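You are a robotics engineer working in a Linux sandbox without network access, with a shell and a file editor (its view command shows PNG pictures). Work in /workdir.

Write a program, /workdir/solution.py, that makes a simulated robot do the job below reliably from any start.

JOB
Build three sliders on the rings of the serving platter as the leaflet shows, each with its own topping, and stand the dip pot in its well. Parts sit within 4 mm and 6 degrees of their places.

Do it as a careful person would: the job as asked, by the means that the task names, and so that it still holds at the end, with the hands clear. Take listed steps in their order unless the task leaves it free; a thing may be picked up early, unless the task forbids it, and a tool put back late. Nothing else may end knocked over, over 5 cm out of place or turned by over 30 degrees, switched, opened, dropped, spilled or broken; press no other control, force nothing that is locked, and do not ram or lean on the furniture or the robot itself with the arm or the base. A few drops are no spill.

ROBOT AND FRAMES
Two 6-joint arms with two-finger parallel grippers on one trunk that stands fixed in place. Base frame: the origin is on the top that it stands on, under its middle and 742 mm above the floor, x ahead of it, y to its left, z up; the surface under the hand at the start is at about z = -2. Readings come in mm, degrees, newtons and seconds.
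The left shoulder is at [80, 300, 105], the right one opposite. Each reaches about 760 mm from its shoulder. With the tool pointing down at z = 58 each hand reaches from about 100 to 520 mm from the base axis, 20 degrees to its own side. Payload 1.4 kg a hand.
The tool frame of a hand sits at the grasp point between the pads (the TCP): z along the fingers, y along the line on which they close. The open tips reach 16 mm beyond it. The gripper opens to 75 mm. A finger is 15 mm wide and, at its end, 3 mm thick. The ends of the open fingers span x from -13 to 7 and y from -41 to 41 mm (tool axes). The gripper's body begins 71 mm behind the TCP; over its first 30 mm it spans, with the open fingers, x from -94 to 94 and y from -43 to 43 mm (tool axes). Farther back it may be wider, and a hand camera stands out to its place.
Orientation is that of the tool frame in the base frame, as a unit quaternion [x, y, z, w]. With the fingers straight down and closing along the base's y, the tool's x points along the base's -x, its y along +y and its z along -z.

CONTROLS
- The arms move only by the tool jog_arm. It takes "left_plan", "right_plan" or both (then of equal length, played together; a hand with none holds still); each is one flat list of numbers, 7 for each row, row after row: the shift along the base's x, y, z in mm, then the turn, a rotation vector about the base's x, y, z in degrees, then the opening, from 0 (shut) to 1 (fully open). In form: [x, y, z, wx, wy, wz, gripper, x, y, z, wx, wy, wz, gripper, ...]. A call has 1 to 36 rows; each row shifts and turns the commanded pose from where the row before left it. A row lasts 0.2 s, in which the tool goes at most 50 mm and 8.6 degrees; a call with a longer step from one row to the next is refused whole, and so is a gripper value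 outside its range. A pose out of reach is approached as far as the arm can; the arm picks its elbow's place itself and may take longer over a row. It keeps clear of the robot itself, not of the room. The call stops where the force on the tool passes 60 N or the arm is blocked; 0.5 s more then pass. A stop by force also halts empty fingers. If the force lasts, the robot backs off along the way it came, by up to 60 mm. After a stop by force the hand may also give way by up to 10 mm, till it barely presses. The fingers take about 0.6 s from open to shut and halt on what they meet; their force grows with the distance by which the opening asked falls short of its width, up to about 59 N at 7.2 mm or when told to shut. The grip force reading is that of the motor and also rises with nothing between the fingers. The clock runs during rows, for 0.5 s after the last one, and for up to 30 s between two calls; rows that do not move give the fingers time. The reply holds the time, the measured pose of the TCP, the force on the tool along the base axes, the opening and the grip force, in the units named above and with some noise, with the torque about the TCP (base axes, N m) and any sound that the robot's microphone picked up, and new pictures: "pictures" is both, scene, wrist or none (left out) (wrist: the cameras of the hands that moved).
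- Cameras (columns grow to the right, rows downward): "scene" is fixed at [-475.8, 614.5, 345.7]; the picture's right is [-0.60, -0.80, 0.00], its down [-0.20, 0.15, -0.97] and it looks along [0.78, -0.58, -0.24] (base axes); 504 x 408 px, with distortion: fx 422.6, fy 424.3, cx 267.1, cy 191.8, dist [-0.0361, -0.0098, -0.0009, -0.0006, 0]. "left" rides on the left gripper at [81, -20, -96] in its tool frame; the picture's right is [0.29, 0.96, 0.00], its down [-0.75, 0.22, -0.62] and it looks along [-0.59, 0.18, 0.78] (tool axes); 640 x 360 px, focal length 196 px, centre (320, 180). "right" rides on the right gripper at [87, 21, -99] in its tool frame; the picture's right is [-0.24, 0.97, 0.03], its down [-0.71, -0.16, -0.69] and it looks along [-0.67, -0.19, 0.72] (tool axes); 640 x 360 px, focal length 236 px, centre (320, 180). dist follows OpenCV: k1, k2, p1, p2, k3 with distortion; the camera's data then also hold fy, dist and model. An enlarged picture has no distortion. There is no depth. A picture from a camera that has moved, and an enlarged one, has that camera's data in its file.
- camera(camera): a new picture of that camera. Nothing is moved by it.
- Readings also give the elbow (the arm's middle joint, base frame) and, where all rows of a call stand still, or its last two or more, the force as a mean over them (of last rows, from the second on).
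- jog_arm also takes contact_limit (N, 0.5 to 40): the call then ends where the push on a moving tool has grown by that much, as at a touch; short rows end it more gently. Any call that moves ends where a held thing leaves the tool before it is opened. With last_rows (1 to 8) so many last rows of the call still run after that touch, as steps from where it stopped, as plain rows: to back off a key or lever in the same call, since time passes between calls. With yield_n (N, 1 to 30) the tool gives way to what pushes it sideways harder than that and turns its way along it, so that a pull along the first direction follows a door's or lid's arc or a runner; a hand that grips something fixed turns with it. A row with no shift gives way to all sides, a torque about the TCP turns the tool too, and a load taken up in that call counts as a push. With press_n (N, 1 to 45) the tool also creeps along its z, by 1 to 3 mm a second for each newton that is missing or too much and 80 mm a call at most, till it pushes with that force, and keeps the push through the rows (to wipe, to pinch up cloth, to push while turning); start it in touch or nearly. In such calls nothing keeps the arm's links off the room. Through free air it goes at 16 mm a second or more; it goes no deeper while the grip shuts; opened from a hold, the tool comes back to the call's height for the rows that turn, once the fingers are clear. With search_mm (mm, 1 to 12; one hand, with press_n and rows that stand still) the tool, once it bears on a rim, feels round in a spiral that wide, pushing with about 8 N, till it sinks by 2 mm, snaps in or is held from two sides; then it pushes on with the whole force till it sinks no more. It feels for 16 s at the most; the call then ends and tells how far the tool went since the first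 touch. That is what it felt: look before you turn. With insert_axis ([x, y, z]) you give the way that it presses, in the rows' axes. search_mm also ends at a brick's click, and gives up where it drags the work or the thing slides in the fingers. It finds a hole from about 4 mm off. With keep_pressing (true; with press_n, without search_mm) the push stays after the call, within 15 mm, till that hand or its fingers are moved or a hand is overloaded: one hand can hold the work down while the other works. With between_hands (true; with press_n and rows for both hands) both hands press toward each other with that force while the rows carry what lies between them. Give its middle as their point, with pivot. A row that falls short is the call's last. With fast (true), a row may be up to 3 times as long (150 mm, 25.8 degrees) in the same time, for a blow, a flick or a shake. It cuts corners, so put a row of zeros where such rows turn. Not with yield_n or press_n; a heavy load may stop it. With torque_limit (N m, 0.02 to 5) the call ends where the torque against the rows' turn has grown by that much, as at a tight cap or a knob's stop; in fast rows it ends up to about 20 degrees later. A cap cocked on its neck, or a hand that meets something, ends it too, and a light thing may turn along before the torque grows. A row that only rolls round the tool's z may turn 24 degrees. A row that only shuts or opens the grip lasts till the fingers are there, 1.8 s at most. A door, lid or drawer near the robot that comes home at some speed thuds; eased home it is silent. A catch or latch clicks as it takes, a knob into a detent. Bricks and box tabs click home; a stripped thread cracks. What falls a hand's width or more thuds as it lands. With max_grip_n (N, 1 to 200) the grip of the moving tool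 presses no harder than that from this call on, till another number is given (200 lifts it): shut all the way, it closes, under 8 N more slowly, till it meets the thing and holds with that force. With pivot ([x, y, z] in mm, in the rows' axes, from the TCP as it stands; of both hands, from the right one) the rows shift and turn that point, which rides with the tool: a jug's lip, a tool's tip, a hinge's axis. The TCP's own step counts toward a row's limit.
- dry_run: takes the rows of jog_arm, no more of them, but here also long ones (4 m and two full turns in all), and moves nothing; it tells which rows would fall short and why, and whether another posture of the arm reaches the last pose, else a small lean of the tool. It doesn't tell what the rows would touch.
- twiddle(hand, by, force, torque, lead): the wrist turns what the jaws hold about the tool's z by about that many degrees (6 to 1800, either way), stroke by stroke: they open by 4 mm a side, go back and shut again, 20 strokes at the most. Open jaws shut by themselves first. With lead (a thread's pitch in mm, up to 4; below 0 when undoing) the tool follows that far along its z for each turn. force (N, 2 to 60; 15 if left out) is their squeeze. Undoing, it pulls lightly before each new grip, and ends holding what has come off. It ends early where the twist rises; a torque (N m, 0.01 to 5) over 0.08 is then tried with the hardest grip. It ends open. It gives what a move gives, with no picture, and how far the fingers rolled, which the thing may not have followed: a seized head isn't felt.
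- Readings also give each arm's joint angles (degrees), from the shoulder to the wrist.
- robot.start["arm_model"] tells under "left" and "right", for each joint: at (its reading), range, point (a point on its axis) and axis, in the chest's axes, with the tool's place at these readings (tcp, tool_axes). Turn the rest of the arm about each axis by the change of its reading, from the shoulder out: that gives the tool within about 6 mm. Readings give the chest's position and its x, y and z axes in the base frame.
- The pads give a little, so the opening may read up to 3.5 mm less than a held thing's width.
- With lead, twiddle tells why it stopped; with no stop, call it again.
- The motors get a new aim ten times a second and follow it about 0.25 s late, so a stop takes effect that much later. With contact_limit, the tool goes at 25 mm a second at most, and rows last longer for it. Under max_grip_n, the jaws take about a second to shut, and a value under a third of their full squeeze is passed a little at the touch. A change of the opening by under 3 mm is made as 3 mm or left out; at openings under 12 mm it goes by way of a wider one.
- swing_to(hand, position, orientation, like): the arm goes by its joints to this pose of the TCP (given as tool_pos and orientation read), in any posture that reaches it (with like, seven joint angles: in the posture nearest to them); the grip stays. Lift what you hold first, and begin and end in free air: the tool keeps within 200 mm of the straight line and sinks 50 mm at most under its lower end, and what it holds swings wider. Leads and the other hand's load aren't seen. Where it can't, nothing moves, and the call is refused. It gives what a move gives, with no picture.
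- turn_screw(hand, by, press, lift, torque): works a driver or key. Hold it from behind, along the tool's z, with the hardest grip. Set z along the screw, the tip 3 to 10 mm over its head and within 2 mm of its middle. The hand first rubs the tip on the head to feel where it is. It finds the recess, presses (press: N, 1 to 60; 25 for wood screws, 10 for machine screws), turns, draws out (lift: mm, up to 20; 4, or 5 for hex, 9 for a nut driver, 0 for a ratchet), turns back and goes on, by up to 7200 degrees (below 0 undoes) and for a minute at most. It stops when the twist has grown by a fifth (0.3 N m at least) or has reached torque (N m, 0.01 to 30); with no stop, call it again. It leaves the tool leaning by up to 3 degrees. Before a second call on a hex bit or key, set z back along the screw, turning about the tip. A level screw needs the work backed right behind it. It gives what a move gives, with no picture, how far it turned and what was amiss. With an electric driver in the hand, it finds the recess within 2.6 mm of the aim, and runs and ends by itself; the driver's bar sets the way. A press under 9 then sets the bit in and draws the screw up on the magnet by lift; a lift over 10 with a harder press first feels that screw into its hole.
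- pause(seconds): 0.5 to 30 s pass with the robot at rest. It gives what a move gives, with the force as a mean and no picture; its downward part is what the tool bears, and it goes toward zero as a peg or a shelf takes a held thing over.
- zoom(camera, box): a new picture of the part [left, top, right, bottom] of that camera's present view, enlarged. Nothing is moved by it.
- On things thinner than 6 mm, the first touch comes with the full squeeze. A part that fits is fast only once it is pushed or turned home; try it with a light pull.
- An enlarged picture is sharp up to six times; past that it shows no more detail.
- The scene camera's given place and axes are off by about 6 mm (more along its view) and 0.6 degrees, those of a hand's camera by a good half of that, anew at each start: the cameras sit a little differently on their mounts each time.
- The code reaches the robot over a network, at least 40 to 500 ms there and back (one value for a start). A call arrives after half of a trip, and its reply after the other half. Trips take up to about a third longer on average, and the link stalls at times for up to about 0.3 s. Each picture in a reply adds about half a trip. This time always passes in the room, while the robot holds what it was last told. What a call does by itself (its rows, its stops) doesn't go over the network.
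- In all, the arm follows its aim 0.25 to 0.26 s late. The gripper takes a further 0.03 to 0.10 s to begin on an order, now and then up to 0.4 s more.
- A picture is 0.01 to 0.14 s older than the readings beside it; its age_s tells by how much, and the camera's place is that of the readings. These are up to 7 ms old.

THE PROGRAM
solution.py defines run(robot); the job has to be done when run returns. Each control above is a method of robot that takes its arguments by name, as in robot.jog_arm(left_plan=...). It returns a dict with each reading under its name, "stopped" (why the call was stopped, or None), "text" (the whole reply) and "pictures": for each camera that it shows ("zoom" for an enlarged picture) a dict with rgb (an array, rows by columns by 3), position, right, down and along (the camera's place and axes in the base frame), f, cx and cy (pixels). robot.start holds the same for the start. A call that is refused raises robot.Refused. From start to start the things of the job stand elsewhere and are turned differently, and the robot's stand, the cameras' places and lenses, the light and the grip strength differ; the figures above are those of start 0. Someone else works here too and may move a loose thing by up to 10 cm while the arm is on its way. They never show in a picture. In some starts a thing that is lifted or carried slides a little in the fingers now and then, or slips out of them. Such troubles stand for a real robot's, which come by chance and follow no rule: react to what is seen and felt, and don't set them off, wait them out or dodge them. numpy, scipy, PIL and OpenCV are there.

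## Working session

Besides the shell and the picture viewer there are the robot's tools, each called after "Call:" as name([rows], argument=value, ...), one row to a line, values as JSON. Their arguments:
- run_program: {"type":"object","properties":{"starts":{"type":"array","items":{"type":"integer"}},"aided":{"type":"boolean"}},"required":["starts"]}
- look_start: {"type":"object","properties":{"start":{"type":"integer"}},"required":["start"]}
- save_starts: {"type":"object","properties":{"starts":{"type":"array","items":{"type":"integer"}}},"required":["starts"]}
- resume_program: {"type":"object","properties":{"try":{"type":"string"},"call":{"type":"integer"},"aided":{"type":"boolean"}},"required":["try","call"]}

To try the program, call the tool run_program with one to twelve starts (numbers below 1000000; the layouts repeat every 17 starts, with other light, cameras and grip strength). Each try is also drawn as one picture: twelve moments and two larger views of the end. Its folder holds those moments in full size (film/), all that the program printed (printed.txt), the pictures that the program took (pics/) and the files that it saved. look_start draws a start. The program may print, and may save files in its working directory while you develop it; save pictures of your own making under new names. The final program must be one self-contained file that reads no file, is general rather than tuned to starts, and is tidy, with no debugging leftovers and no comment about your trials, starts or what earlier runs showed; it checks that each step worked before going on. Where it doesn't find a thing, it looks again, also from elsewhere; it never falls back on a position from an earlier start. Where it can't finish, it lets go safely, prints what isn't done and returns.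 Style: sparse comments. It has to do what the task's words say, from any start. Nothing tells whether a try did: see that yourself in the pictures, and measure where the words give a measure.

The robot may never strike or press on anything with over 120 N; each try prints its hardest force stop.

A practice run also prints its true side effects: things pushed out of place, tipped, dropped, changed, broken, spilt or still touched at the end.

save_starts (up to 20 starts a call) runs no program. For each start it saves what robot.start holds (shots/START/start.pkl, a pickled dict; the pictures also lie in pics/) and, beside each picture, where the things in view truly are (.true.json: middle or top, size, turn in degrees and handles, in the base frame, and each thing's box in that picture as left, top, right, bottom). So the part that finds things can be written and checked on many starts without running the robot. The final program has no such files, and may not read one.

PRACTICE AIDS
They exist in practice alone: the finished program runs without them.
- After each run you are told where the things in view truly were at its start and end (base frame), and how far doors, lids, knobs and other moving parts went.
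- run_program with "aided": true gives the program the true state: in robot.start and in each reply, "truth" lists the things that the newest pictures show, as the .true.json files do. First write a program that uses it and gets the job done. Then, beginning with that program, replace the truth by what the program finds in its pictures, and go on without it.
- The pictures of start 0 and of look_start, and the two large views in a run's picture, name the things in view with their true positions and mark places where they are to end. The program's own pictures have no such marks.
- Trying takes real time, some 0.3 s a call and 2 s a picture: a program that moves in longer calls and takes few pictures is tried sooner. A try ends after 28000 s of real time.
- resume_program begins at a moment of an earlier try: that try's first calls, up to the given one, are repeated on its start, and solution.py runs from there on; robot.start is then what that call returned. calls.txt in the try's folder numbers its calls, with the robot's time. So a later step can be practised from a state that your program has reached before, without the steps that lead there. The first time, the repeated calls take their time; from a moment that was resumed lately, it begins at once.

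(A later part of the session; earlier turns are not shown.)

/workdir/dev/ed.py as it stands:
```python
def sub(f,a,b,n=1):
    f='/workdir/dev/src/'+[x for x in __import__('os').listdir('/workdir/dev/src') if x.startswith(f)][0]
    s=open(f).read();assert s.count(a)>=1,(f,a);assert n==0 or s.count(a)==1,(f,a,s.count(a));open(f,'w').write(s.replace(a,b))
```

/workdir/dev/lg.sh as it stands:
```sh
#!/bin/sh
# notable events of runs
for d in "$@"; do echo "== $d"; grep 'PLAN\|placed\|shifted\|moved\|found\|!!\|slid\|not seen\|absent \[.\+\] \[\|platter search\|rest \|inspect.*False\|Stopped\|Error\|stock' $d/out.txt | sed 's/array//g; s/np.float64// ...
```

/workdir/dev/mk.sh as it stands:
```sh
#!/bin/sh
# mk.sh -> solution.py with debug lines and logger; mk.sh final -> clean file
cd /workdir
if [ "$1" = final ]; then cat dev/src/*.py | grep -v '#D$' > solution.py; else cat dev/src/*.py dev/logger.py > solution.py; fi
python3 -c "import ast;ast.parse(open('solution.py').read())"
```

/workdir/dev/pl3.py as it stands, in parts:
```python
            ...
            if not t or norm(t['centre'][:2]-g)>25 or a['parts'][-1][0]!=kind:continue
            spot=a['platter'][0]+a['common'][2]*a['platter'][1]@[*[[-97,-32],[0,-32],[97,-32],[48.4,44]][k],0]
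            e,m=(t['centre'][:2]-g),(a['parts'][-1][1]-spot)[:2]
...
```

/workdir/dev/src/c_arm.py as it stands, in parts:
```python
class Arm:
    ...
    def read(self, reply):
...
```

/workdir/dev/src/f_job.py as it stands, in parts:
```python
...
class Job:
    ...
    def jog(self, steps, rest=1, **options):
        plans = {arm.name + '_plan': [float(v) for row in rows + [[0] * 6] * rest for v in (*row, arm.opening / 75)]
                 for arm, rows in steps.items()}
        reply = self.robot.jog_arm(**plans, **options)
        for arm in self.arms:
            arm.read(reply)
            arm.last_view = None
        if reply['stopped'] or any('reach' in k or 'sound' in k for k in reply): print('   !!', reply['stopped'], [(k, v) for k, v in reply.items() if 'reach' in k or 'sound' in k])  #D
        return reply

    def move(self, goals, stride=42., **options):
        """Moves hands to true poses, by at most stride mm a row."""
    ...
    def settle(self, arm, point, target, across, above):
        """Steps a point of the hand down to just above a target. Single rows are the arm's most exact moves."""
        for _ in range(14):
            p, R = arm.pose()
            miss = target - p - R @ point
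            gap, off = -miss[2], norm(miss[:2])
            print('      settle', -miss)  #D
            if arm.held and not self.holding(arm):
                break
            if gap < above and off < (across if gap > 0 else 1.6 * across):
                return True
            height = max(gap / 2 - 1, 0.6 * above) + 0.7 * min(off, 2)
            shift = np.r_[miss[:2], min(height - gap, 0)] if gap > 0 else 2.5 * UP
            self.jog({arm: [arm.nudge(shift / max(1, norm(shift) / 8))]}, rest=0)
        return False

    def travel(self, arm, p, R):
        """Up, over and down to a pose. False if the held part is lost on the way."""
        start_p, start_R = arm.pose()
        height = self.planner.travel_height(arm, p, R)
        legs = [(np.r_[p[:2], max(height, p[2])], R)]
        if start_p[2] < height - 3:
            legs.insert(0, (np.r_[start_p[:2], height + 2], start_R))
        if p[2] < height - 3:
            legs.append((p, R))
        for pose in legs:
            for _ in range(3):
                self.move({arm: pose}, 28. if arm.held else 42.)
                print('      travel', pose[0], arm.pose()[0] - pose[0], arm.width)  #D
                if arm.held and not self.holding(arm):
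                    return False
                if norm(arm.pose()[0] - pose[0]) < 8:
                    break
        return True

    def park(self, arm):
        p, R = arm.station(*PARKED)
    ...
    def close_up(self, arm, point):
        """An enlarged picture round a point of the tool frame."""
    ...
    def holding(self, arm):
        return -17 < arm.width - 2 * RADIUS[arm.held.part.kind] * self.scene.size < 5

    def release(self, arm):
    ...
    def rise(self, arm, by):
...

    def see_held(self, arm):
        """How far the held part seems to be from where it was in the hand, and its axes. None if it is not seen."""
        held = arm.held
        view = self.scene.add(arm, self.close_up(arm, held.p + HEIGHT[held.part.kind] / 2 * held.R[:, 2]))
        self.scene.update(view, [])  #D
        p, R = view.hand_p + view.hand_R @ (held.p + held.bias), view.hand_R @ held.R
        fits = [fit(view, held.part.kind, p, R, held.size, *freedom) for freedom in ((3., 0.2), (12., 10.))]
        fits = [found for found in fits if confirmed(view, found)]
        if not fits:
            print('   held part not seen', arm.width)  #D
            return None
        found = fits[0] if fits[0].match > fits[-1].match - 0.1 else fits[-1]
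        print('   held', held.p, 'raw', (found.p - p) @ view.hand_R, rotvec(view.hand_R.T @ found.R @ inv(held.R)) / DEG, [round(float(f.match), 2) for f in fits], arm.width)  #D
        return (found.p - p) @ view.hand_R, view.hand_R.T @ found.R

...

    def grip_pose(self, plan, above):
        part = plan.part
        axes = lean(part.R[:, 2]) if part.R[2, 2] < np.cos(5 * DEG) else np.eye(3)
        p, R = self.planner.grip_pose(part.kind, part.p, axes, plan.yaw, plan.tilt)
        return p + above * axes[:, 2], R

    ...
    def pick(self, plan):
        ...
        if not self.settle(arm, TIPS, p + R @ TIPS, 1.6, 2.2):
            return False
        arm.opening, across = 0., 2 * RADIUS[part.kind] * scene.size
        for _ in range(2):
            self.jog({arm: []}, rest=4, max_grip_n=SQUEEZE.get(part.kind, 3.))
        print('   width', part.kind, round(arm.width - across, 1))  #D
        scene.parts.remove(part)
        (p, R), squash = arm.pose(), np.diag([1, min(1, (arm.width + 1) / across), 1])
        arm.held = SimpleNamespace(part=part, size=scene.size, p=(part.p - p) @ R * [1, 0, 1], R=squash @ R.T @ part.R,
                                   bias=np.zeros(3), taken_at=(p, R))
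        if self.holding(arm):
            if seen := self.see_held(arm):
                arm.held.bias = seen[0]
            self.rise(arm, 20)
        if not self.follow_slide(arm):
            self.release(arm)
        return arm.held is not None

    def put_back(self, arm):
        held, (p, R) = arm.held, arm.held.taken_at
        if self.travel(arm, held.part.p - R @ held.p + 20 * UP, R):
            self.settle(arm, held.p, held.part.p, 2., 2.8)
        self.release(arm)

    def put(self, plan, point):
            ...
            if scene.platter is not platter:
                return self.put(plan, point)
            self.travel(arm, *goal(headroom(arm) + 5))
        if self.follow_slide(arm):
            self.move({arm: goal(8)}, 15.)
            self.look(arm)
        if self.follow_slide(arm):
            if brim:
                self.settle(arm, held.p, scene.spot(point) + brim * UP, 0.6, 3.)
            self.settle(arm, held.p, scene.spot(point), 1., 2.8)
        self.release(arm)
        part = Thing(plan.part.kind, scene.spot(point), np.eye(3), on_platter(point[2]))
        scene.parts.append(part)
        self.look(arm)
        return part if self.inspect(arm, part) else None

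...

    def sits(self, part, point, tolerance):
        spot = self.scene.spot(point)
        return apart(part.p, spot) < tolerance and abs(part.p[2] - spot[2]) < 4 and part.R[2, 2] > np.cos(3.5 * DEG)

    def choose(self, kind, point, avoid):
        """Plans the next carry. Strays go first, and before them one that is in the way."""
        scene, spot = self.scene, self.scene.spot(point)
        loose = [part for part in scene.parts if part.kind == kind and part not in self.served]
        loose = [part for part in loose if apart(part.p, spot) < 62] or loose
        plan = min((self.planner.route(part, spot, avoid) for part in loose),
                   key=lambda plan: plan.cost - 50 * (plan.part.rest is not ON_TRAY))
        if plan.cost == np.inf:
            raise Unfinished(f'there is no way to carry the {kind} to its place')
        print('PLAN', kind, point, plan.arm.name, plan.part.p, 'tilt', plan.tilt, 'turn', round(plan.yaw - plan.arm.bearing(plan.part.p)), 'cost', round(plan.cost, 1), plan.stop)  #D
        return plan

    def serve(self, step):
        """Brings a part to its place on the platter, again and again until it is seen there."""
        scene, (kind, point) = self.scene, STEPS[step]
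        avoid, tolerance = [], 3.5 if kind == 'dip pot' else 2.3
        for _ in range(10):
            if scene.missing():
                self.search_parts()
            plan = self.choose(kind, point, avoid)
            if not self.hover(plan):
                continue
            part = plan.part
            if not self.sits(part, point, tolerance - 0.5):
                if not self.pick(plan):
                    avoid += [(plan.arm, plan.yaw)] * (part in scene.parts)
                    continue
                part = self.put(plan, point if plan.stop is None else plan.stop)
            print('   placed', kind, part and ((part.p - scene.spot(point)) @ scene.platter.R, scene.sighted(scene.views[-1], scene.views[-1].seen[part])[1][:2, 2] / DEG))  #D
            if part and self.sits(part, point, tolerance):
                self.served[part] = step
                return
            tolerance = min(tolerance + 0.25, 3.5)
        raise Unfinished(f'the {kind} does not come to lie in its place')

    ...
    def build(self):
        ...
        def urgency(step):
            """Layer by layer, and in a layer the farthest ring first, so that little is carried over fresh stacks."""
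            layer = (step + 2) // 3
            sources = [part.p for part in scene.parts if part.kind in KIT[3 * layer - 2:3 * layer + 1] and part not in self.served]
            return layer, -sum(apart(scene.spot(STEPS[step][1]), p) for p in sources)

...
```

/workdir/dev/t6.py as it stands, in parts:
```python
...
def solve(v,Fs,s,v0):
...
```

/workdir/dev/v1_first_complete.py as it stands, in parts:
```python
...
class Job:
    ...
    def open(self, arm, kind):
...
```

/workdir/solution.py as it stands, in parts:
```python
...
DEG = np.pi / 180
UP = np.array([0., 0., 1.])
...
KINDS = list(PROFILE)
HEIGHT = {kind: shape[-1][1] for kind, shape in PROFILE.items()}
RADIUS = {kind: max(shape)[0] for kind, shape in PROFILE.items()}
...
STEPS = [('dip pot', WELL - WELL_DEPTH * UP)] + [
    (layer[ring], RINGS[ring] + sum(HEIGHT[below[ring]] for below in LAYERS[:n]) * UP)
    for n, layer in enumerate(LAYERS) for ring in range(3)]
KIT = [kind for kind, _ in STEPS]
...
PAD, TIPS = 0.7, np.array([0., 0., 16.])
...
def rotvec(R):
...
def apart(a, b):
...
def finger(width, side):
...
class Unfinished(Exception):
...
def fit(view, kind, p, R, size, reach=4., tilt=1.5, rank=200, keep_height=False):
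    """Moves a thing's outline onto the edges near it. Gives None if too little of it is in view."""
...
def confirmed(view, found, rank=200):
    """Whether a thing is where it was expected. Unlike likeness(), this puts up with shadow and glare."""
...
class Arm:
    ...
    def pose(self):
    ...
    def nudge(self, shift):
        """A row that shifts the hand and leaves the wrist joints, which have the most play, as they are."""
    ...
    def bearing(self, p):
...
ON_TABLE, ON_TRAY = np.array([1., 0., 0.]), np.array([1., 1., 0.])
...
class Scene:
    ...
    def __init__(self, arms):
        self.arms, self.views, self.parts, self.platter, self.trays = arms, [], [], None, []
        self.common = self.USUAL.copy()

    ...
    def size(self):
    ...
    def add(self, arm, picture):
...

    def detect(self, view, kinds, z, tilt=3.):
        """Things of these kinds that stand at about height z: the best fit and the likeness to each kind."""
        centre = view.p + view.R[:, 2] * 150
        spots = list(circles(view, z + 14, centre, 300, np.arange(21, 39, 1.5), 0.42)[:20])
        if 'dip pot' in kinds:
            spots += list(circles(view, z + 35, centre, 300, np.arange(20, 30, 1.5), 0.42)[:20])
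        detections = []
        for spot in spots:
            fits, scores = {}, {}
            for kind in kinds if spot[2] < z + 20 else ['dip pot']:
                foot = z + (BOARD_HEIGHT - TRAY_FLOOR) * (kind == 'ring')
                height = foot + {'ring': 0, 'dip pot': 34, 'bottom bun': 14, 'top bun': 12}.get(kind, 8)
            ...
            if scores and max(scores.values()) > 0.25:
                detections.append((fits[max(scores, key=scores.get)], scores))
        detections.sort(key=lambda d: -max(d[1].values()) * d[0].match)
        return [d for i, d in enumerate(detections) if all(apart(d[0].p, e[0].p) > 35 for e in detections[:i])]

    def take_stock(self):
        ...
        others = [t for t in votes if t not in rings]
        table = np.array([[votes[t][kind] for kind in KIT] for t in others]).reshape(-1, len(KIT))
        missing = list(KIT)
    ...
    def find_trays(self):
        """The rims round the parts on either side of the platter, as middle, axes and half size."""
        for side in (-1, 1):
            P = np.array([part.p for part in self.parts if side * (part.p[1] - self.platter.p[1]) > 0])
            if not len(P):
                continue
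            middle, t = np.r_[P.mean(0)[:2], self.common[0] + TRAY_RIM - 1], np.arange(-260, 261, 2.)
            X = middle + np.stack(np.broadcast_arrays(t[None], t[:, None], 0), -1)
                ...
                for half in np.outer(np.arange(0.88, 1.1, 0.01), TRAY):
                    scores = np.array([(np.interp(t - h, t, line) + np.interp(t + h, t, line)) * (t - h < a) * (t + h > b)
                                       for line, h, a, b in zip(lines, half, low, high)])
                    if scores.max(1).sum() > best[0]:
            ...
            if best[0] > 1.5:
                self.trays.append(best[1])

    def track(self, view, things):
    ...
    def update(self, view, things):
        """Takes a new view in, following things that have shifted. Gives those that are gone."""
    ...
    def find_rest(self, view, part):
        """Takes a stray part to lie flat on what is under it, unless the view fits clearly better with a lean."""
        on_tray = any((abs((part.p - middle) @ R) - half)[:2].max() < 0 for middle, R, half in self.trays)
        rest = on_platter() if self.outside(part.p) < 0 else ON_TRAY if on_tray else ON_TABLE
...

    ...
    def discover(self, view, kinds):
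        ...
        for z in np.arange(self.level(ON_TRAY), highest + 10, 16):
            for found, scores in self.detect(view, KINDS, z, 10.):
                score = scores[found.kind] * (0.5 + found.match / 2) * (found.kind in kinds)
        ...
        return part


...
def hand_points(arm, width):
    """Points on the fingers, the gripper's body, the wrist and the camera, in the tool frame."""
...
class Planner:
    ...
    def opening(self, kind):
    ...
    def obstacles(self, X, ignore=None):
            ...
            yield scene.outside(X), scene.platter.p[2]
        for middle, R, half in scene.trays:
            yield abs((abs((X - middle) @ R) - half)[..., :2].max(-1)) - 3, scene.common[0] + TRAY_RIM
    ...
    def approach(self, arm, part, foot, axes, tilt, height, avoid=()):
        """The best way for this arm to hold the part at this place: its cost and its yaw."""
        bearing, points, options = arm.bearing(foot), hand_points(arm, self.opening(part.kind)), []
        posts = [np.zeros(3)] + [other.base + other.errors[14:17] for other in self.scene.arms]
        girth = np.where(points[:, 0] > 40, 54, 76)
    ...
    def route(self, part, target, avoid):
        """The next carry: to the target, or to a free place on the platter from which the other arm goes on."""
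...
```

```bash
cd /workdir/dev; export OMP_NUM_THREADS=1 OPENBLAS_NUM_THREADS=1; cd ..; (cd dev; python3 t32.py 2>&1 || (cd ..; python3 dev/t32.py)) | cut -c1-170 | tail -60
```

```text
Traceback (most recent call last):
  File "/workdir/dev/t32.py", line 6, in <module>
    seg=[s for s in open(d+'/out.txt').read().split('PLAN') if f'inspect {n} ' in s][0]
                    ~~~~^^^^^^^^^^^^^^
FileNotFoundError: [Errno 2] No such file or directory: 'runs/023_start5/out.txt'
slid 023_start5 167 top bun [-0.07  0.96] [[-0.8, 2.1, 1.6], [0.3, -1.7, -1.3], [0.7, -0.4, -0.8], [1.2, -0.5, -1.2]]
slid 024_start2 44 bottom bun [-1.27 -0.34] [[0.1, 0.4, -0.3], [0.1, 0.1, 0.2], [1.2, 0.2, 5.2], [-0.1, -0.0, 0.2]]
slid 024_start2 68 bottom bun [-7.08 -1.  ] [[-4.0, -0.1, 2.7], [3.7, 1.4, -5.4], [0.2, -0.3, 0.4], [0.5, 0.0, -0.2]]
slid 024_start2 152 onion [-2.44  1.16] [[-2.5, 0.1, 0.4], [0.1, 0.0, -0.1], [1.3, 0.1, 0.6], [0.1, -0.0, -0.1]]
slid 024_start2 188 top bun [-2.47  0.41] [[-1.2, -0.1, 1.1], [0.2, 0.1, -0.3], [3.1, 1.0, -3.2], [-0.1, -0.1, 0.5]]
slid 024_start2 212 top bun [-2.79 -0.2 ] [[-0.6, -0.3, 0.7], [2.4, 0.7, -2.2], [2.8, 1.0, -3.0], [3.4, 1.1, -3.7]]
slid 024_start4 168 top bun [-5.74  1.55] [[-1.5, 0.1, 1.4], [0.3, 0.2, -0.4], [1.0, 0.2, -1.0], [4.5, 0.7, -4.3]]
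slid 024_start4 192 top bun [0.14 2.69] [[-1.5, 1.2, 2.9], [1.0, -1.0, -1.9], [1.5, 0.1, -1.5], [2.2, 0.3, -2.1]]
slid 024_start6 58 bottom bun [-0.37 -0.9 ] [[-1.1, -0.5, 0.2], [-1.5, 1.6, 2.0], [0.6, -0.2, -0.7], [1.4, -0.5, -2.3]]
slid 024_start7 131 tomato [ 4.05 -0.2 ] [[0.4, -0.0, 1.7], [-1.7, -0.2, 2.3], [-1.8, -0.2, 2.5], [13.5, 1.9, -4.7]]
slid 024_start8 34 bottom bun [-0.76 -0.95] [[-0.5, -0.3, 1.5], [-0.2, 0.0, 0.4], [0.5, -0.0, 3.7], [0.4, -0.1, 0.1]]
slid 025_start10 34 bottom bun [0.08 0.42] [[-0.9, 0.3, 3.0], [0.0, -0.3, 0.2], [2.2, -0.1, -0.1], [0.2, 0.0, -0.4]]
slid 025_start11 168 top bun [-2.53  0.53] [[-1.4, 0.5, 1.2], [-2.1, -0.6, 4.3], [2.7, 0.4, -5.3], [0.4, -0.0, -0.5]]
slid 025_start12 173 top bun [0.68 0.62] [[-0.0, 0.3, 0.4], [-0.0, 0.1, -0.1], [-0.3, -0.0, 0.3], [1.4, -0.2, 8.8]]
slid 025_start13 172 top bun [-0.41  0.94] [[-0.9, 0.5, 4.5], [1.3, -0.7, -3.0], [2.1, -0.6, -5.3], [0.5, -0.3, -0.1]]
slid 025_start13 196 top bun [-2.98  0.42] [[-1.8, 0.6, 3.3], [2.3, -0.8, -1.8], [3.2, -0.7, -3.5], [-0.0, -0.1, -0.0]]
slid 025_start16 86 bottom bun [ 0.25 -2.82] [[-3.0, -1.3, 3.9], [0.0, -0.0, 5.0], [0.0, 0.0, -0.0], [0.4, 0.1, -0.4]]
dip pot 17 mean [-0.26  0.53 -0.16  0.05 -0.02 -0.01] sd [1.2  1.1  0.66 0.33 0.13 0.05]
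     x [2] [-0.19  0.42] res sd 1.17 mad 1.26
     x [2, 4, 8] [-0.39  0.53 -0.    0.23] res sd 1.15 mad 1.13
     x [2, 4, 6, 7, 8, 9] [-1.3   0.26 -0.19  0.17 -0.08  0.37  0.6 ] res sd 1.11 mad 0.98
     y [3, 5, 10] [ 0.15 -0.1  -1.12 -0.9 ] res sd 0.71 mad 0.88
bottom bun 52 mean [-0.22 -0.34  0.29 -0.23 -0.02  0.01] sd [1.38 0.93 1.13 0.37 0.17 0.11]
     x [2] [-0.45  0.8 ] res sd 1.05 mad 0.71
     x [2, 4, 8] [-0.48  0.81 -0.3   0.09] res sd 1.04 mad 0.72
     x [2, 4, 6, 7, 8, 9] [-0.59  0.8  -0.22  0.03 -0.25  0.54 -0.06] res sd 1.02 mad 0.75
     y [3, 5, 10] [-0.08  0.35  0.69 -0.4 ] res sd 0.79 mad 0.74
patty 51 mean [ 0.02 -0.37 -0.21 -0.08  0.01 -0.14] sd [0.95 0.8  0.78 0.31 0.29 0.22]
     x [2] [0.18 0.74] res sd 0.74 mad 0.62
     x [2, 4, 8] [ 0.19  0.73  0.3  -0.03] res sd 0.74 mad 0.68
     x [2, 4, 6, 7, 8, 9] [-0.24  0.82  0.31  0.   -0.03  0.11  0.23] res sd 0.71 mad 0.71
     y [3, 5, 10] [ 0.01  0.44  0.4  -0.33] res sd 0.76 mad 0.59
tomato 23 mean [-0.25 -0.05 -0.01  0.    0.16 -0.04] sd [2.48 1.13 1.5  0.33 0.18 0.15]
     x [2] [-0.24  0.95] res sd 2.03 mad 1.18
     x [2, 4, 8] [-1.16  1.01  5.4   0.09] res sd 1.56 mad 1.18
     x [2, 4, 6, 7, 8, 9] [-0.63  1.03  5.48  0.03  0.3  -0.4   0.1 ] res sd 1.53 mad 1.07
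     y [3, 5, 10] [-0.05  1.27  0.39 -0.21] res sd 0.92 mad 0.80
onion 17 mean [-0.41  0.8  -0.16  0.25 -0.33  0.  ] sd [0.99 0.71 0.81 0.2  0.21 0.12]
     x [2] [-0.33  0.47] res sd 0.91 mad 0.64
     x [2, 4, 8] [-0.75  0.46 -1.28  0.  ] res sd 0.82 mad 0.94
     x [2, 4, 6, 7, 8, 9] [-1.24  0.23 -1.16  0.09 -0.14  0.29  0.28] res sd 0.75 mad 0.71
     y [3, 5, 10] [ 0.1   0.16  0.74 -0.74] res sd 0.58 mad 0.46
pineapple 16 mean [-0.23  0.14 -0.05 -0.01 -0.06  0.04] sd [0.78 0.67 0.52 0.25 0.2  0.13]
     x [2] [-0.21  0.28] res sd 0.76 mad 0.73
     x [2, 4, 8] [-0.26  0.27  0.05  0.05] res sd 0.76 mad 0.80
     x [2, 4, 6, 7, 8, 9] [-0.5   0.25 -0.2   0.38 -0.04  0.05  0.29] res sd 0.69 mad 0.59
     y [3, 5, 10] [ 0.01  0.05  0.07 -0.25] res sd 0.62 mad 0.56
top bun 48 mean [ 0.03 -0.02 -0.01  0.05  0.14  0.04] sd [0.9  1.01 0.58 0.56 0.39 0.3 ]
     x [2] [0.04 0.56] res sd 0.83 mad 0.95
     x [2, 4, 8] [-0.2   0.64  0.28  0.24] res sd 0.80 mad 0.92
     x [2, 4, 6, 7, 8, 9] [-0.73  0.63  0.21 -0.05 -0.14  0.49 -0.02] res sd 0.78 mad 0.91
     y [3, 5, 10] [-0.16  0.41  0.52 -0.42] res sd 0.82 mad 0.82
```

```bash
cd /workdir; python3 - <<'E'
import glob,re,collections,numpy as np
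c=collections.Counter();k=0
for f in sorted(glob.glob('runs/02[345]*/out.txt')):
    seq=[];L=open(f).read().split('\n')
    for i,l in enumerate(L):
        if 'settle' in l:seq.append(re.sub(' +',' ',l.split('settle')[1]).replace('[ ','[').replace(' ]',']'))
        elif seq:
            c[len(seq)]+=1
            if len(seq)>=9:print(f[5:16],'pick' if 'width' in l else 'put',''.join(seq))
            seq=[]
print(sorted(c.items()))
E
```

```text
023_start5/ put  [-0.2 0.6 9.3] [-0.1 1. 5.1] [-0.6 0.3 2.7] [-0.6 0.3 2.6] [0.6 -0.6 0.9] [1.6 0.7 1.1] [-0.7 0. -0.2] [-0.7 0. 6.] [-0.3 0.9 4.3] [0.9 -0.3 2.5]
024_start2/ put  [0.3 -0.9 9.1] [-1.1 -1.3 3.8] [-1. -0.2 1.5] [-0.7 0.3 1.6] [1.2 0.3 1.8] [1. 0.8 2.] [1.1 0.3 2.3] [-1.1 0.3 1.8] [-1.1 -0.7 1.4] [1.6 0.4 2.1] [0.2 0.4 1.9] [0.2 0.4 8.3] [-1.3 -1. 4.6] [0.1 -0.6 3.1] [-0.2 -0.1 1.9]
024_start2/ pick  [1.1 0.1 6.5] [1.1 0.6 2.2] [0.8 0.7 2.3] [-1.4 -2.6 -0.7] [-1.3 -2.5 -0.2] [-1.7 -2.8 2.7] [1.7 2.6 5.8] [-0.4 -0.7 3.] [-0.5 -0.2 2.6] [0.3 -0.5 2.2]
024_start4/ put  [-2.5 -0.3 8.8] [-1.1 0.9 4.4] [1.2 -1. 2.9] [0.7 -1.2 2.7] [1.6 -0.2 3.] [0.5 -0.4 3.] [-1. 0.6 2.2] [-1.2 0.4 1.9] [-0.5 0.9 1.8] [-0. 0. 1.6] [-0. 0. 8.] [-0.1 -0.1 3.6] [0.5 -0.2 1.5]
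024_start6/ put  [-3.3 -2.9 10.7] [-1.2 0.2 4.] [0.5 1.1 2.7] [0.4 0.7 2.6] [-1. -2.2 0.7] [1.4 1.8 4.] [-1.4 -2. 0.2] [3.5 2.3 2.1] [-1. -2.1 -2.] [-0.2 -1.6 -0.3] [-0.5 -0.7 2.2] [-0. 0.6 4.3] [-1.7 -3.1 1.3] [-0.1 0.3 3.8] [0.2 0.1 10.] [-0.2 -1. 4.8] [-0.3 0.4 1.3]
024_start7/ put  [0.5 -0.1 7.9] [1. 0.3 7.8] [0.4 -0. 3.9] [0.9 0.4 2.5] [-0.3 -0.5 1.6] [-0.3 -0.5 7.9] [-1.1 -1.1 4.1] [-1.5 -1. 2.2] [1. 0.9 1.7] [-0.9 -1.8 -0.2] [-0.3 -0.4 1.1]
024_start9/ put  [-3.4 2.4 7.5] [1.5 -1.4 4.4] [-1.4 1.1 0.1] [1.9 -2.1 3.] [-1.9 1.6 0.3] [2. -1.5 3.1] [-2.1 1. -0.1] [-1.6 0.6 0.4] [1. -1. 4.7] [-1.5 1.2 1.6] [-0.8 1. 2.2] [2.5 -2.1 3.2] [-1.4 1.6 -0.1] [-1.2 1.6 0.2]
025_start10 put  [-0.3 -2.1 10.6] [-0.7 -0.2 5.] [0.4 0.9 1.9] [0.3 1.2 1.4] [-1.3 -1.1 -0.1] [-0.2 0.4 1.4] [-0.2 0.4 8.4] [-1.4 -1.4 6.1] [0.1 -0.1 3.1] [0.5 0.6 2.4]
025_start11 put  [-2. 0.2 9.5] [0.8 -0. 4.2] [0.2 0.8 2.] [-0.6 0.4 1.7] [-0.7 0.4 1.7] [-0.1 0.7 1.3] [-0.1 -0.9 2.2] [0.2 -0.7 2.1] [0.3 -0.6 2.1] [0.1 0.3 1.5] [0.1 0.3 7.7] [-0.6 1.4 3.4] [-0.1 0.7 2.]
025_start12 put  [-1. -3.4 7.8] [1. 0.6 3.7] [-1.2 -2.1 -1.4] [-1.6 -1.2 -0.8] [-1.5 -1.3 2.9] [1.3 2.2 6.4] [0.8 0.7 4.8] [-1.8 -3.4 -0.9] [-0.7 -1.1 1.3] [1.5 1.4 5.] [-2.6 -3.3 -1.5] [-0.5 0.1 4.1] [-1.6 -2.2 2.3] [-0.8 -0.9 0.9]
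025_start13 put  [-2.9 -4.2 1.4] [1.4 2.2 5.2] [0.9 3.7 3.7] [-1.2 -3.5 -1.4] [-1.3 -3.5 -0.4] [-2. -4.5 2.7] [1.8 4.1 7.6] [-0.6 -2.1 1.3] [0.6 0.1 3.5] [1. 1.6 3.7] [-1.6 -3.1 -1.] [-0.9 -1.2 1.] [-1.7 -1.3 0.7] [0.2 0.2 2.] [0.2 0.2 8.6] [0.9 -0.9 6.5] [0. 0.1 2.1]
025_start13 put  [-4.4 1.6 7.9] [-1.4 0.7 1.9] [1.7 0.9 2.7] [1.1 -0.6 2.9] [0.7 -0.9 3.5] [-1.5 0.1 1.9] [-1.1 0.7 1.9] [-0.5 1.6 1.3] [-0.5 -0.3 1.]
025_start16 put  [-3.4 -2.3 3.5] [1.9 2. 7.6] [-0.8 -1.9 1.6] [1.5 1.6 4.5] [-1.6 -1.9 -0.4] [-0.8 -1.4 1.] [1.5 1.5 5.] [-1.8 -2. -0.4] [-2.4 -1.6 1.] [1.4 1.5 5.8] [-0.8 -1.5 2.1] [0.2 0.4 3.2] [-0.6 -0.2 1.8]
[(1, 221), (2, 195), (3, 168), (4, 80), (5, 38), (6, 20), (7, 10), (9, 1), (10, 3), (11, 1), (13, 3), (14, 2), (15, 1), (17, 2)]
```

```bash
cd /workdir; grep -h 'moved\|shifted' runs/02[2345]*/out.txt | sed 's/  */ /g' | cut -c1-100; cd dev; cat > /tmp/e1.py <<'E'
import sys; sys.path.insert(0,'/workdir/dev')
from ed import sub
# 1
sub('f','''        plan = min((self.planner.route(part, spot, avoid) for part in loose),
                   key=lambda plan: plan.cost - 50 * (plan.part.rest is not ON_TRAY))
''','''        plans = {part: self.planner.route(part, spot, avoid) for part in loose}
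        plan = plans[min(plans, key=lambda part: plans[part].cost - 50 * (part.rest is not ON_TRAY))]
''')
# 2
sub('d','''    def detect(self, view, kinds, z, tilt=3.):''','''    def detect(self, view, kinds, z, tilt=3., expected=()):''')
sub('d','''                detections.append((fits[max(scores, key=scores.get)], scores))
''','''                best = max(scores, key=lambda kind: scores[kind] * (1.3 if kind in expected else 1))
                detections.append((fits[best], scores))
''')
sub('d','self.detect(view, KINDS, z, 10.):','self.detect(view, KINDS, z, 10., kinds):')
sub('d','''        table = np.array([[votes[t][kind] for kind in KIT] for t in others])''','''        others.sort(key=lambda t: -max(votes[t].values()))
        others = [t for i, t in enumerate(others) if all(apart(t.p, stronger.p) > 45 for stronger in others[:i])]
        table = np.array([[votes[t][kind] for kind in KIT] for t in others])''')
# 3
sub('e','''        bearing, points, options = arm.bearing(foot), hand_points(arm, self.opening(part.kind)), []
''','''        bearing, opening, options = arm.bearing(foot), self.opening(part.kind), []
        closing = [finger(opening - by, side)[0] for by in (8, 16, 24) for side in (-1, 1)]
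        points = np.vstack([hand_points(arm, opening), *closing])
''')
sub('d','''        self.arms, self.views, self.parts, self.platter, self.trays = arms, [], [], None, []
''','''        self.arms, self.views, self.parts, self.platter, self.rims = arms, [], [], None, []
''')
sub('d','''            P = np.array([part.p for part in self.parts if side * (part.p[1] - self.platter.p[1]) > 0])
            if not len(P):
                continue
''','''            anchors = {part: part.p for part in self.parts if side * (part.p[1] - self.platter.p[1]) > 0}
            if not anchors:
                continue
            P = np.array(list(anchors.values()))
''')
sub('d','''                self.trays.append(best[1])
''','''                self.rims.append((anchors, *best[1]))

    def trays(self):
        """Middle, axes and half size of each tray. They follow their parts as the map is refined."""
        for anchors, middle, R, half in self.rims:
            yield middle + np.median([part.p - p for part, p in anchors.items()], 0), R, half
''')
sub('d','''"""The rims round the parts on either side of the platter, as middle, axes and half size."""''','''"""Fits a rim round the parts on either side of the platter."""''')
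sub('d','in self.trays)','in self.trays())')
sub('e','in scene.trays:','in scene.trays():')
sub('d','''                    scores = np.array([(np.interp(t - h, t, line) + np.interp(t + h, t, line)) * (t - h < a) * (t + h > b)
''','''                    scores = np.array([np.interp([t - h, t + h], t, line).sum(0) * (t - h < a) * (t + h > b)
''')
# 4
sub('f','''        reply = self.robot.jog_arm(**plans, **options)
        for arm in self.arms:
            arm.read(reply)
''','''        reply = readings = self.robot.jog_arm(**plans, **options)
        if reply['stopped']:
            # Fingers that have lost their part need this long to show it.
            readings = self.robot.pause(seconds=1.5)
        for arm in self.arms:
            arm.read(readings)
''')
# 6
sub('f','''        for _ in range(14):
            p, R = arm.pose()
''','''        last, aim = np.zeros(2), arm.p[2]
        for attempt in range(14):
            p, R = arm.pose()
''')
sub('f','''            if arm.held and not self.holding(arm):
                break
            if gap < above and off < (across if gap > 0 else 1.6 * across):
                return True
''','''            if gap < above and off < across * (1 if gap > 0 else 1.6) + 0.1 * max(attempt - 3, 0):
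                return True
            if arm.p[2] > aim + 7 or (arm.held and not self.holding(arm)):
                break
''')
sub('f','''            self.jog({arm: [arm.nudge(shift / max(1, norm(shift) / 8))]}, rest=0)
''','''            overshot = gap > 0 and miss[:2] @ last < -0.4 * last @ last
            shift = shift / max(2 if overshot else 1, norm(shift) / 8)
            self.jog({arm: [arm.nudge(shift)]}, rest=0)
            last, aim = miss[:2] * (off > 1), aim + shift[2]
''')
# 8
sub('f','''                self.move({arm: pose}, 28. if arm.held else 42.)
''','''                stopped = self.move({arm: pose}, 28. if arm.held else 42.)['stopped']
''')
sub('f','''                if norm(arm.pose()[0] - pose[0]) < 8:
                    break
''','''                if norm(arm.pose()[0] - pose[0]) < 8:
                    break
                if stopped and 'left the tool' not in stopped:
                    raise Unfinished(f'the {arm.name} arm is blocked')
''')
# 5
s=open('/workdir/dev/src/f_job.py').read()
a,b=s.index('    def see_held'),s.index('    def grip_pose')
s=s[:a]+'''    def see_held(self, arm, way):
        """Fits the held part: how far it has gone along a way in the hand, its whole seeming shift, and its axes."""
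        held = arm.held
        middle = held.p + HEIGHT[held.part.kind] / 2 * held.R[:, 2]
        view = self.scene.add(arm, self.close_up(arm, middle))
        self.scene.update(view, [])  #D
        p, R = view.hand_p + view.hand_R @ (held.p + held.bias), view.hand_R @ held.R
        best, found = 0, None
        for reach, tilt, doubt in (3., 0.2, 0), (12., 0.2, 0.05), (12., 10., 0.18):
            trial = fit(view, held.part.kind, p, R, held.size, reach, tilt)
            if confirmed(view, trial) and trial.match - doubt > best:
                best, found = trial.match - doubt, trial
        if found is None:
            print('   held part not seen', arm.width)  #D
            return 0., np.zeros(3), held.R
        # The distance from the camera is too uncertain to count.
        shift = (found.p - p) @ view.hand_R
        along = solve(np.column_stack([way, middle - arm.eye, [0, 1, 0]]), shift)[0]
        print('   held', held.p, 'raw', shift, 'along', round(along, 1), rotvec(view.hand_R.T @ found.R @ inv(held.R)) / DEG, round(found.match, 2), arm.width)  #D
        return along, shift, view.hand_R.T @ found.R

    def follow_slide(self, arm):
        """Notes where the part has slid to in the fingers. False if it has left them."""
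        held, down = arm.held, -arm.pose()[1][2] * [1, 0, 1]
        if self.holding(arm):
            along, shift, R = self.see_held(arm, down)
            if along > 2 or norm(R[:, 2] - held.R[:, 2]) > 5 * DEG:
                held.p, held.R, held.bias = held.p + along * down, R, held.bias + shift - along * down
                print('   slid')  #D
        return self.holding(arm)

'''+s[b:]
open('/workdir/dev/src/f_job.py','w').write(s)
sub('f','''        return -17 < arm.width - 2 * RADIUS[arm.held.part.kind] * self.scene.size < 5
''','''        held, kind = arm.held, arm.held.part.kind
        above_tips = (held.p - TIPS) @ held.R[:, 2] + HEIGHT[kind] * held.size
        return above_tips > 0 and -17 < arm.width - 2 * RADIUS[kind] * held.size < 5
''')
sub('f','''        arm.held = SimpleNamespace(part=part, size=scene.size, p=(part.p - p) @ R * [1, 0, 1], R=squash @ R.T @ part.R,
                                   bias=np.zeros(3), taken_at=(p, R))
        if self.holding(arm):
            if seen := self.see_held(arm):
                arm.held.bias = seen[0]
            self.rise(arm, 20)
''','''        arm.held = held = SimpleNamespace(part=part, size=scene.size, p=(part.p - p) @ R * [1, 0, 1],
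                                          R=squash @ R.T @ part.R, bias=np.zeros(3), taken_with=R)
        if self.holding(arm):
            # The closing fingers may have pushed the part aside.
            aside = np.cross(held.R[:, 2], [0, 1, 0])
            along, shift, _ = self.see_held(arm, aside)
            held.p, held.bias = held.p + 0.75 * along * aside, shift - 0.75 * along * aside
            self.rise(arm, 20)
''')
sub('f','''        held, (p, R) = arm.held, arm.held.taken_at
''','''        held, R = arm.held, arm.held.taken_with
''')
sub('f','''+ brim * UP, 0.6, 3.)''','''+ brim * UP, 0.7, 3.)''')
# 7
sub('f','''    def sits(self, part, point, tolerance):
        spot = self.scene.spot(point)
        return apart(part.p, spot) < tolerance and abs(part.p[2] - spot[2]) < 4 and part.R[2, 2] > np.cos(3.5 * DEG)
''','''    def middles(self, step):
        """What a step's part is to be centred on, in the platter's frame: its ring and the layer below."""
        scene, point = self.scene, STEPS[step][1]
        below = [part for part, served in self.served.items() if served == step - 3 > 0]
        return [point] + [np.r_[((part.p - scene.platter.p) @ scene.platter.R)[:2] / scene.size, point[2]]
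                          for part in below]

    def sits(self, part, step, tolerance):
        spots = [self.scene.spot(point) for point in self.middles(step)]
        level = abs(part.p[2] - spots[0][2]) < 4 and part.R[2, 2] > np.cos(3.5 * DEG)
        return level and all(apart(part.p, spot) < tolerance for spot in spots)
''')
sub('f','''        scene, (kind, point) = self.scene, STEPS[step]
        avoid, tolerance = [], 3.5 if kind == 'dip pot' else 2.3
''','''        scene, kind, point = self.scene, KIT[step], np.mean(self.middles(step), 0)
        avoid, tolerance = [], 3.4 if kind == 'dip pot' else 2.6
''')
sub('f','self.sits(part, point, tolerance - 0.5)','self.sits(part, step, tolerance - 0.3)')
sub('f','self.sits(part, point, tolerance):','self.sits(part, step, tolerance):')
sub('f','''            tolerance = min(tolerance + 0.25, 3.5)
''','''            if part and plan.stop is None:
                tolerance = min(tolerance + 0.25, 3.4)
''')
sub('f',"((part.p - scene.spot(point)) @ scene.platter.R,","((part.p - scene.spot(STEPS[step][1])) @ scene.platter.R,")
sub('f','''            sources = [part.p for part in scene.parts if part.kind in KIT[3 * layer - 2:3 * layer + 1] and part not in self.served]
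''','''            kinds = KIT[3 * layer - 2:3 * layer + 1]
            sources = [part.p for part in scene.parts if part.kind in kinds and part not in self.served]
''')
E
python3 /tmp/e1.py; sed -i 's/\[\[-97,-32\],\[0,-32\],\[97,-32\],\[48.4,44\]\]/[[-98,-32],[0,-32],[98,-32],[49,45]]/' pl2.py pl3.py; ./mk.sh; python3 -m pyflakes ../solution.py 2>&1 | head
```

```text
 moved bottom bun [290.8 226.2 1.3] [248.4 209.4 -0.3]
 moved tomato [ 233.2 -370.9 0.1] [ 294.9 -409.3 -1.7]
 shifted patty [-1.7 -0.3 18.2] 234
 shifted patty [ 5.9 1.6 10.6] 191
 shifted patty [ 7.9 -5.8 9.7] 179
 shifted patty [ 8.1 -1.6 7.9] 198
 shifted patty [-3.4 4.4 19.4] 186
python3.13: No module named pyflakes
```

Call:
run_program(starts=[3], aided=true)

```text
start 3: the program ran to its end; ended at 595 s after 481 calls; force stops 0; side effects: none; picture: runs/026_start3/film.png
truly, at the start (base frame, mm): serving platter middle [344.0, -207.0, 9.0], turned 95.0 degrees; bottom bun middle [262.0, -552.0, 12.0], turned 62.0 degrees; fried patty middle [375.0, 190.0, 11.0], turned -90.0 degrees; tomato slice middle [279.0, 175.0, 8.0], turned -55.0 degrees; sesame top bun middle [349.0, -613.0, 18.0], turned -92.0 degrees; bottom bun middle [265.0, 96.0, 12.0], turned 63.0 degrees; fried patty middle [376.0, 108.0, 11.0], turned -40.0 degrees; onion slice middle [263.0, -622.0, 8.0], turned -38.0 degrees; sesame top bun middle [371.0, -542.0, 18.0], turned 102.0 degrees; bottom bun middle [300.0, 19.0, 12.0], turned -160.0 degrees; fried patty middle [376.0, 26.0, 11.0], turned 10.0 degrees; pineapple slice middle [258.0, -459.0, 9.0], turned 12.0 degrees; sesame top bun middle [463.0, 64.0, 18.0], turned 68.0 degrees; dip pot middle [373.0, -454.0, 22.0], turned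 25.0 degrees; napkin middle [351.0, 369.0, 25.0], its own corners [[388.0, 415.0, 0.0], [227.0, 385.0, 8.0], [383.0, 299.0, 35.0], [473.0, 325.0, 2.0]], 21% lying open; cream tray middle [348.0, -538.0, 5.0], turned -88.0 degrees
truly, at the end (base frame, mm): serving platter middle [344.0, -207.0, 9.0], turned 95.0 degrees; bottom bun middle [387.0, -304.0, 26.0], turned 110.0 degrees; fried patty middle [368.0, -105.0, 41.0], turned -111.0 degrees; tomato slice middle [384.0, -304.0, 54.0], turned -120.0 degrees; sesame top bun middle [368.0, -104.0, 74.0], turned -4.0 degrees; bottom bun middle [377.0, -205.0, 26.0], turned 17.0 degrees; fried patty middle [376.0, -205.0, 41.0], turned -75.0 degrees; onion slice middle [379.0, -204.0, 54.0], turned 45.0 degrees; sesame top bun middle [379.0, -203.0, 73.0], turned 176.0 degrees; bottom bun middle [369.0, -104.0, 26.0], turned 149.0 degrees; fried patty middle [385.0, -304.0, 41.0], turned -46.0 degrees; pineapple slice middle [367.0, -104.0, 54.0], turned 84.0 degrees; sesame top bun middle [385.0, -304.0, 73.0], turned -53.0 degrees; dip pot middle [294.0, -160.0, 30.0], turned 80.0 degrees; napkin middle [351.0, 369.0, 25.0], its own corners [[388.0, 415.0, 0.0], [227.0, 385.0, 8.0], [383.0, 299.0, 35.0], [473.0, 325.0, 2.0]], 21% lying open; cream tray middle [348.0, -538.0, 5.0], turned -88.0 degrees
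The platter is complete.
```

```bash
cd /workdir; export OMP_NUM_THREADS=1 OPENBLAS_NUM_THREADS=1; python3 dev/ev.py runs/026*; dev/lg.sh runs/026*; python3 dev/pl2.py -v runs/026*; rm -rf dev/src_bak4; cp -r dev/src dev/src_bak4
```

```text
026_start3 | The platter is complete. | plans 18 stock 1 moved 0 found 2 shift 0 !! 1 notseen 0 t 594.6
      bot 1.5 fri 0.6 tom 1.5 ses 0.6 | bot 0.9 fri 1.1 oni 2.3 ses 2.5 | bot 1.0 fri 1.1 pin 1.0 ses 0.1 | dip 1.0
== runs/026_start3
stock [] [-0.1 3.8 1. ] 1.018730326796714
 placed top bun (([1.2, 0.4, 0. ]), ([-0.1, -0. ]))
PLAN top bun [ 0.3 -33.2 40. ] right [ 385.9 -202.9 59.7] tilt 0 turn 0 cost 0.0 None
 placed top bun (([ 1.2, -2.6, 0. ]), ([0. , 0.1]))
 placed top bun (([ 1.2, -2.6, 0. ]), ([0. , 0.1]))
PLAN top bun [ 0.3 -33.2 40. ] right [ 388.9 -202.7 59.7] tilt 0 turn 0 cost 0.0 None
 placed top bun (([ 1.3, -1.8, 0.1]), ([ 0. , -0.1]))
PLAN top bun [-97.5 -31.1 40. ] left [472.2 66.2 4.2] tilt 28 turn 0 cost 13.4 [116. 45. 0.]
 !! stopped in row 6 (left hand): the held thing left the tool; the commanded pose is now the measured one []
 placed top bun None
 found top bun [489. 62.1 4.4] [-0. 0. 1.]
PLAN top bun [-97.5 -31.1 40. ] left [489. 62.1 4.4] tilt 28 turn 0 cost 13.4 [116. 45. 0.]
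 rest [1. 1. 0.] ((0.18), ([-2. , 7.9, 0.5])) ((0.15), ([-7.8, 4.7, 3.9]), ([-5.2, 6.8]))
 inspect 177 top bun False [0. 0. 0.] [-0.3 0.3 -0.1]
 found top bun [449.2 118.9 -0.3] [-0. -0. 1.]
PLAN top bun [-97.5 -31.1 40. ] left [449.2 118.9 -0.3] tilt 28 turn 0 cost 13.4 [116. 45. 0.]
 rest [1. 1. 0.] ((1.0), ([-1.9, 3. , 1.2])) ((1.0), ([-1.9, 3.1, 1.2]), ([-0.2, -0.3]))
 placed top bun (([216.9, 79. , -41. ]), ([ 0., -0.]))
 placed top bun (([216.9, 79. , -41. ]), ([ 0., -0.]))
PLAN top bun [-97.5 -31.1 40. ] right [298.4 -95.5 19.1] tilt 0 turn 80 cost 3.4 None
 placed top bun (([ 1.1, 0.8, -0.1]), ([-0.1, -0. ]))
026_start3 20 dip -0.8,0.6(-0.7,1.2); 32 bot -1.5,0.4(-1.6,0.7); 44 bot -0.0,-0.9(0.1,-0.4); 56 bot -1.0,-0.1(-0.8,0.7); 68 pat 0.5,0.4(-0.4,0.3); 80 pat 0.9,-0.6(-0.2,-0.4); 92 pat -0.9,-0.6(-0.1,-0.3); 104 pin 0.9,0.4(1.6,1.4); 116 tom 1.5,0.4(1.9,0.9); 128 oni -2.2,-0.5(-2.5,0.1); 140 top 0.0,-0.1(1.4,1.6); 152 top -1.5,0.7(0.1,1.2); 164 top -2.5,0.4(-2.8,0.7); 201 top 0.5,0.4(0.9,1.0)
dip pot     1 true/meas/diff mean [-0.8  0.6 -0.7  1.2  0.1  0.6] sd [0. 0. 0. 0. 0. 0.] max 1.0
bottom bun  3 true/meas/diff mean [-0.9 -0.2 -0.8  0.4  0.1  0.6] sd [0.6 0.5 0.7 0.5 0.1 0.2] max 1.5
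patty       3 true/meas/diff mean [ 0.2 -0.3 -0.2 -0.1 -0.4  0.2] sd [0.8 0.5 0.1 0.3 0.9 0.2] max 1.1
pineapple   1 true/meas/diff mean [0.9 0.4 1.6 1.4 0.7 1. ] sd [0. 0. 0. 0. 0. 0.] max 1.0
tomato      1 true/meas/diff mean [1.5 0.4 1.9 0.9 0.4 0.5] sd [0. 0. 0. 0. 0. 0.] max 1.5
onion       1 true/meas/diff mean [-2.2 -0.5 -2.5  0.1 -0.3  0.7] sd [0. 0. 0. 0. 0. 0.] max 2.3
top bun     4 true/meas/diff mean [-0.9  0.4 -0.1  1.1  0.8  0.8] sd [1.2 0.3 1.6 0.4 0.8 0.6] max 2.5
```

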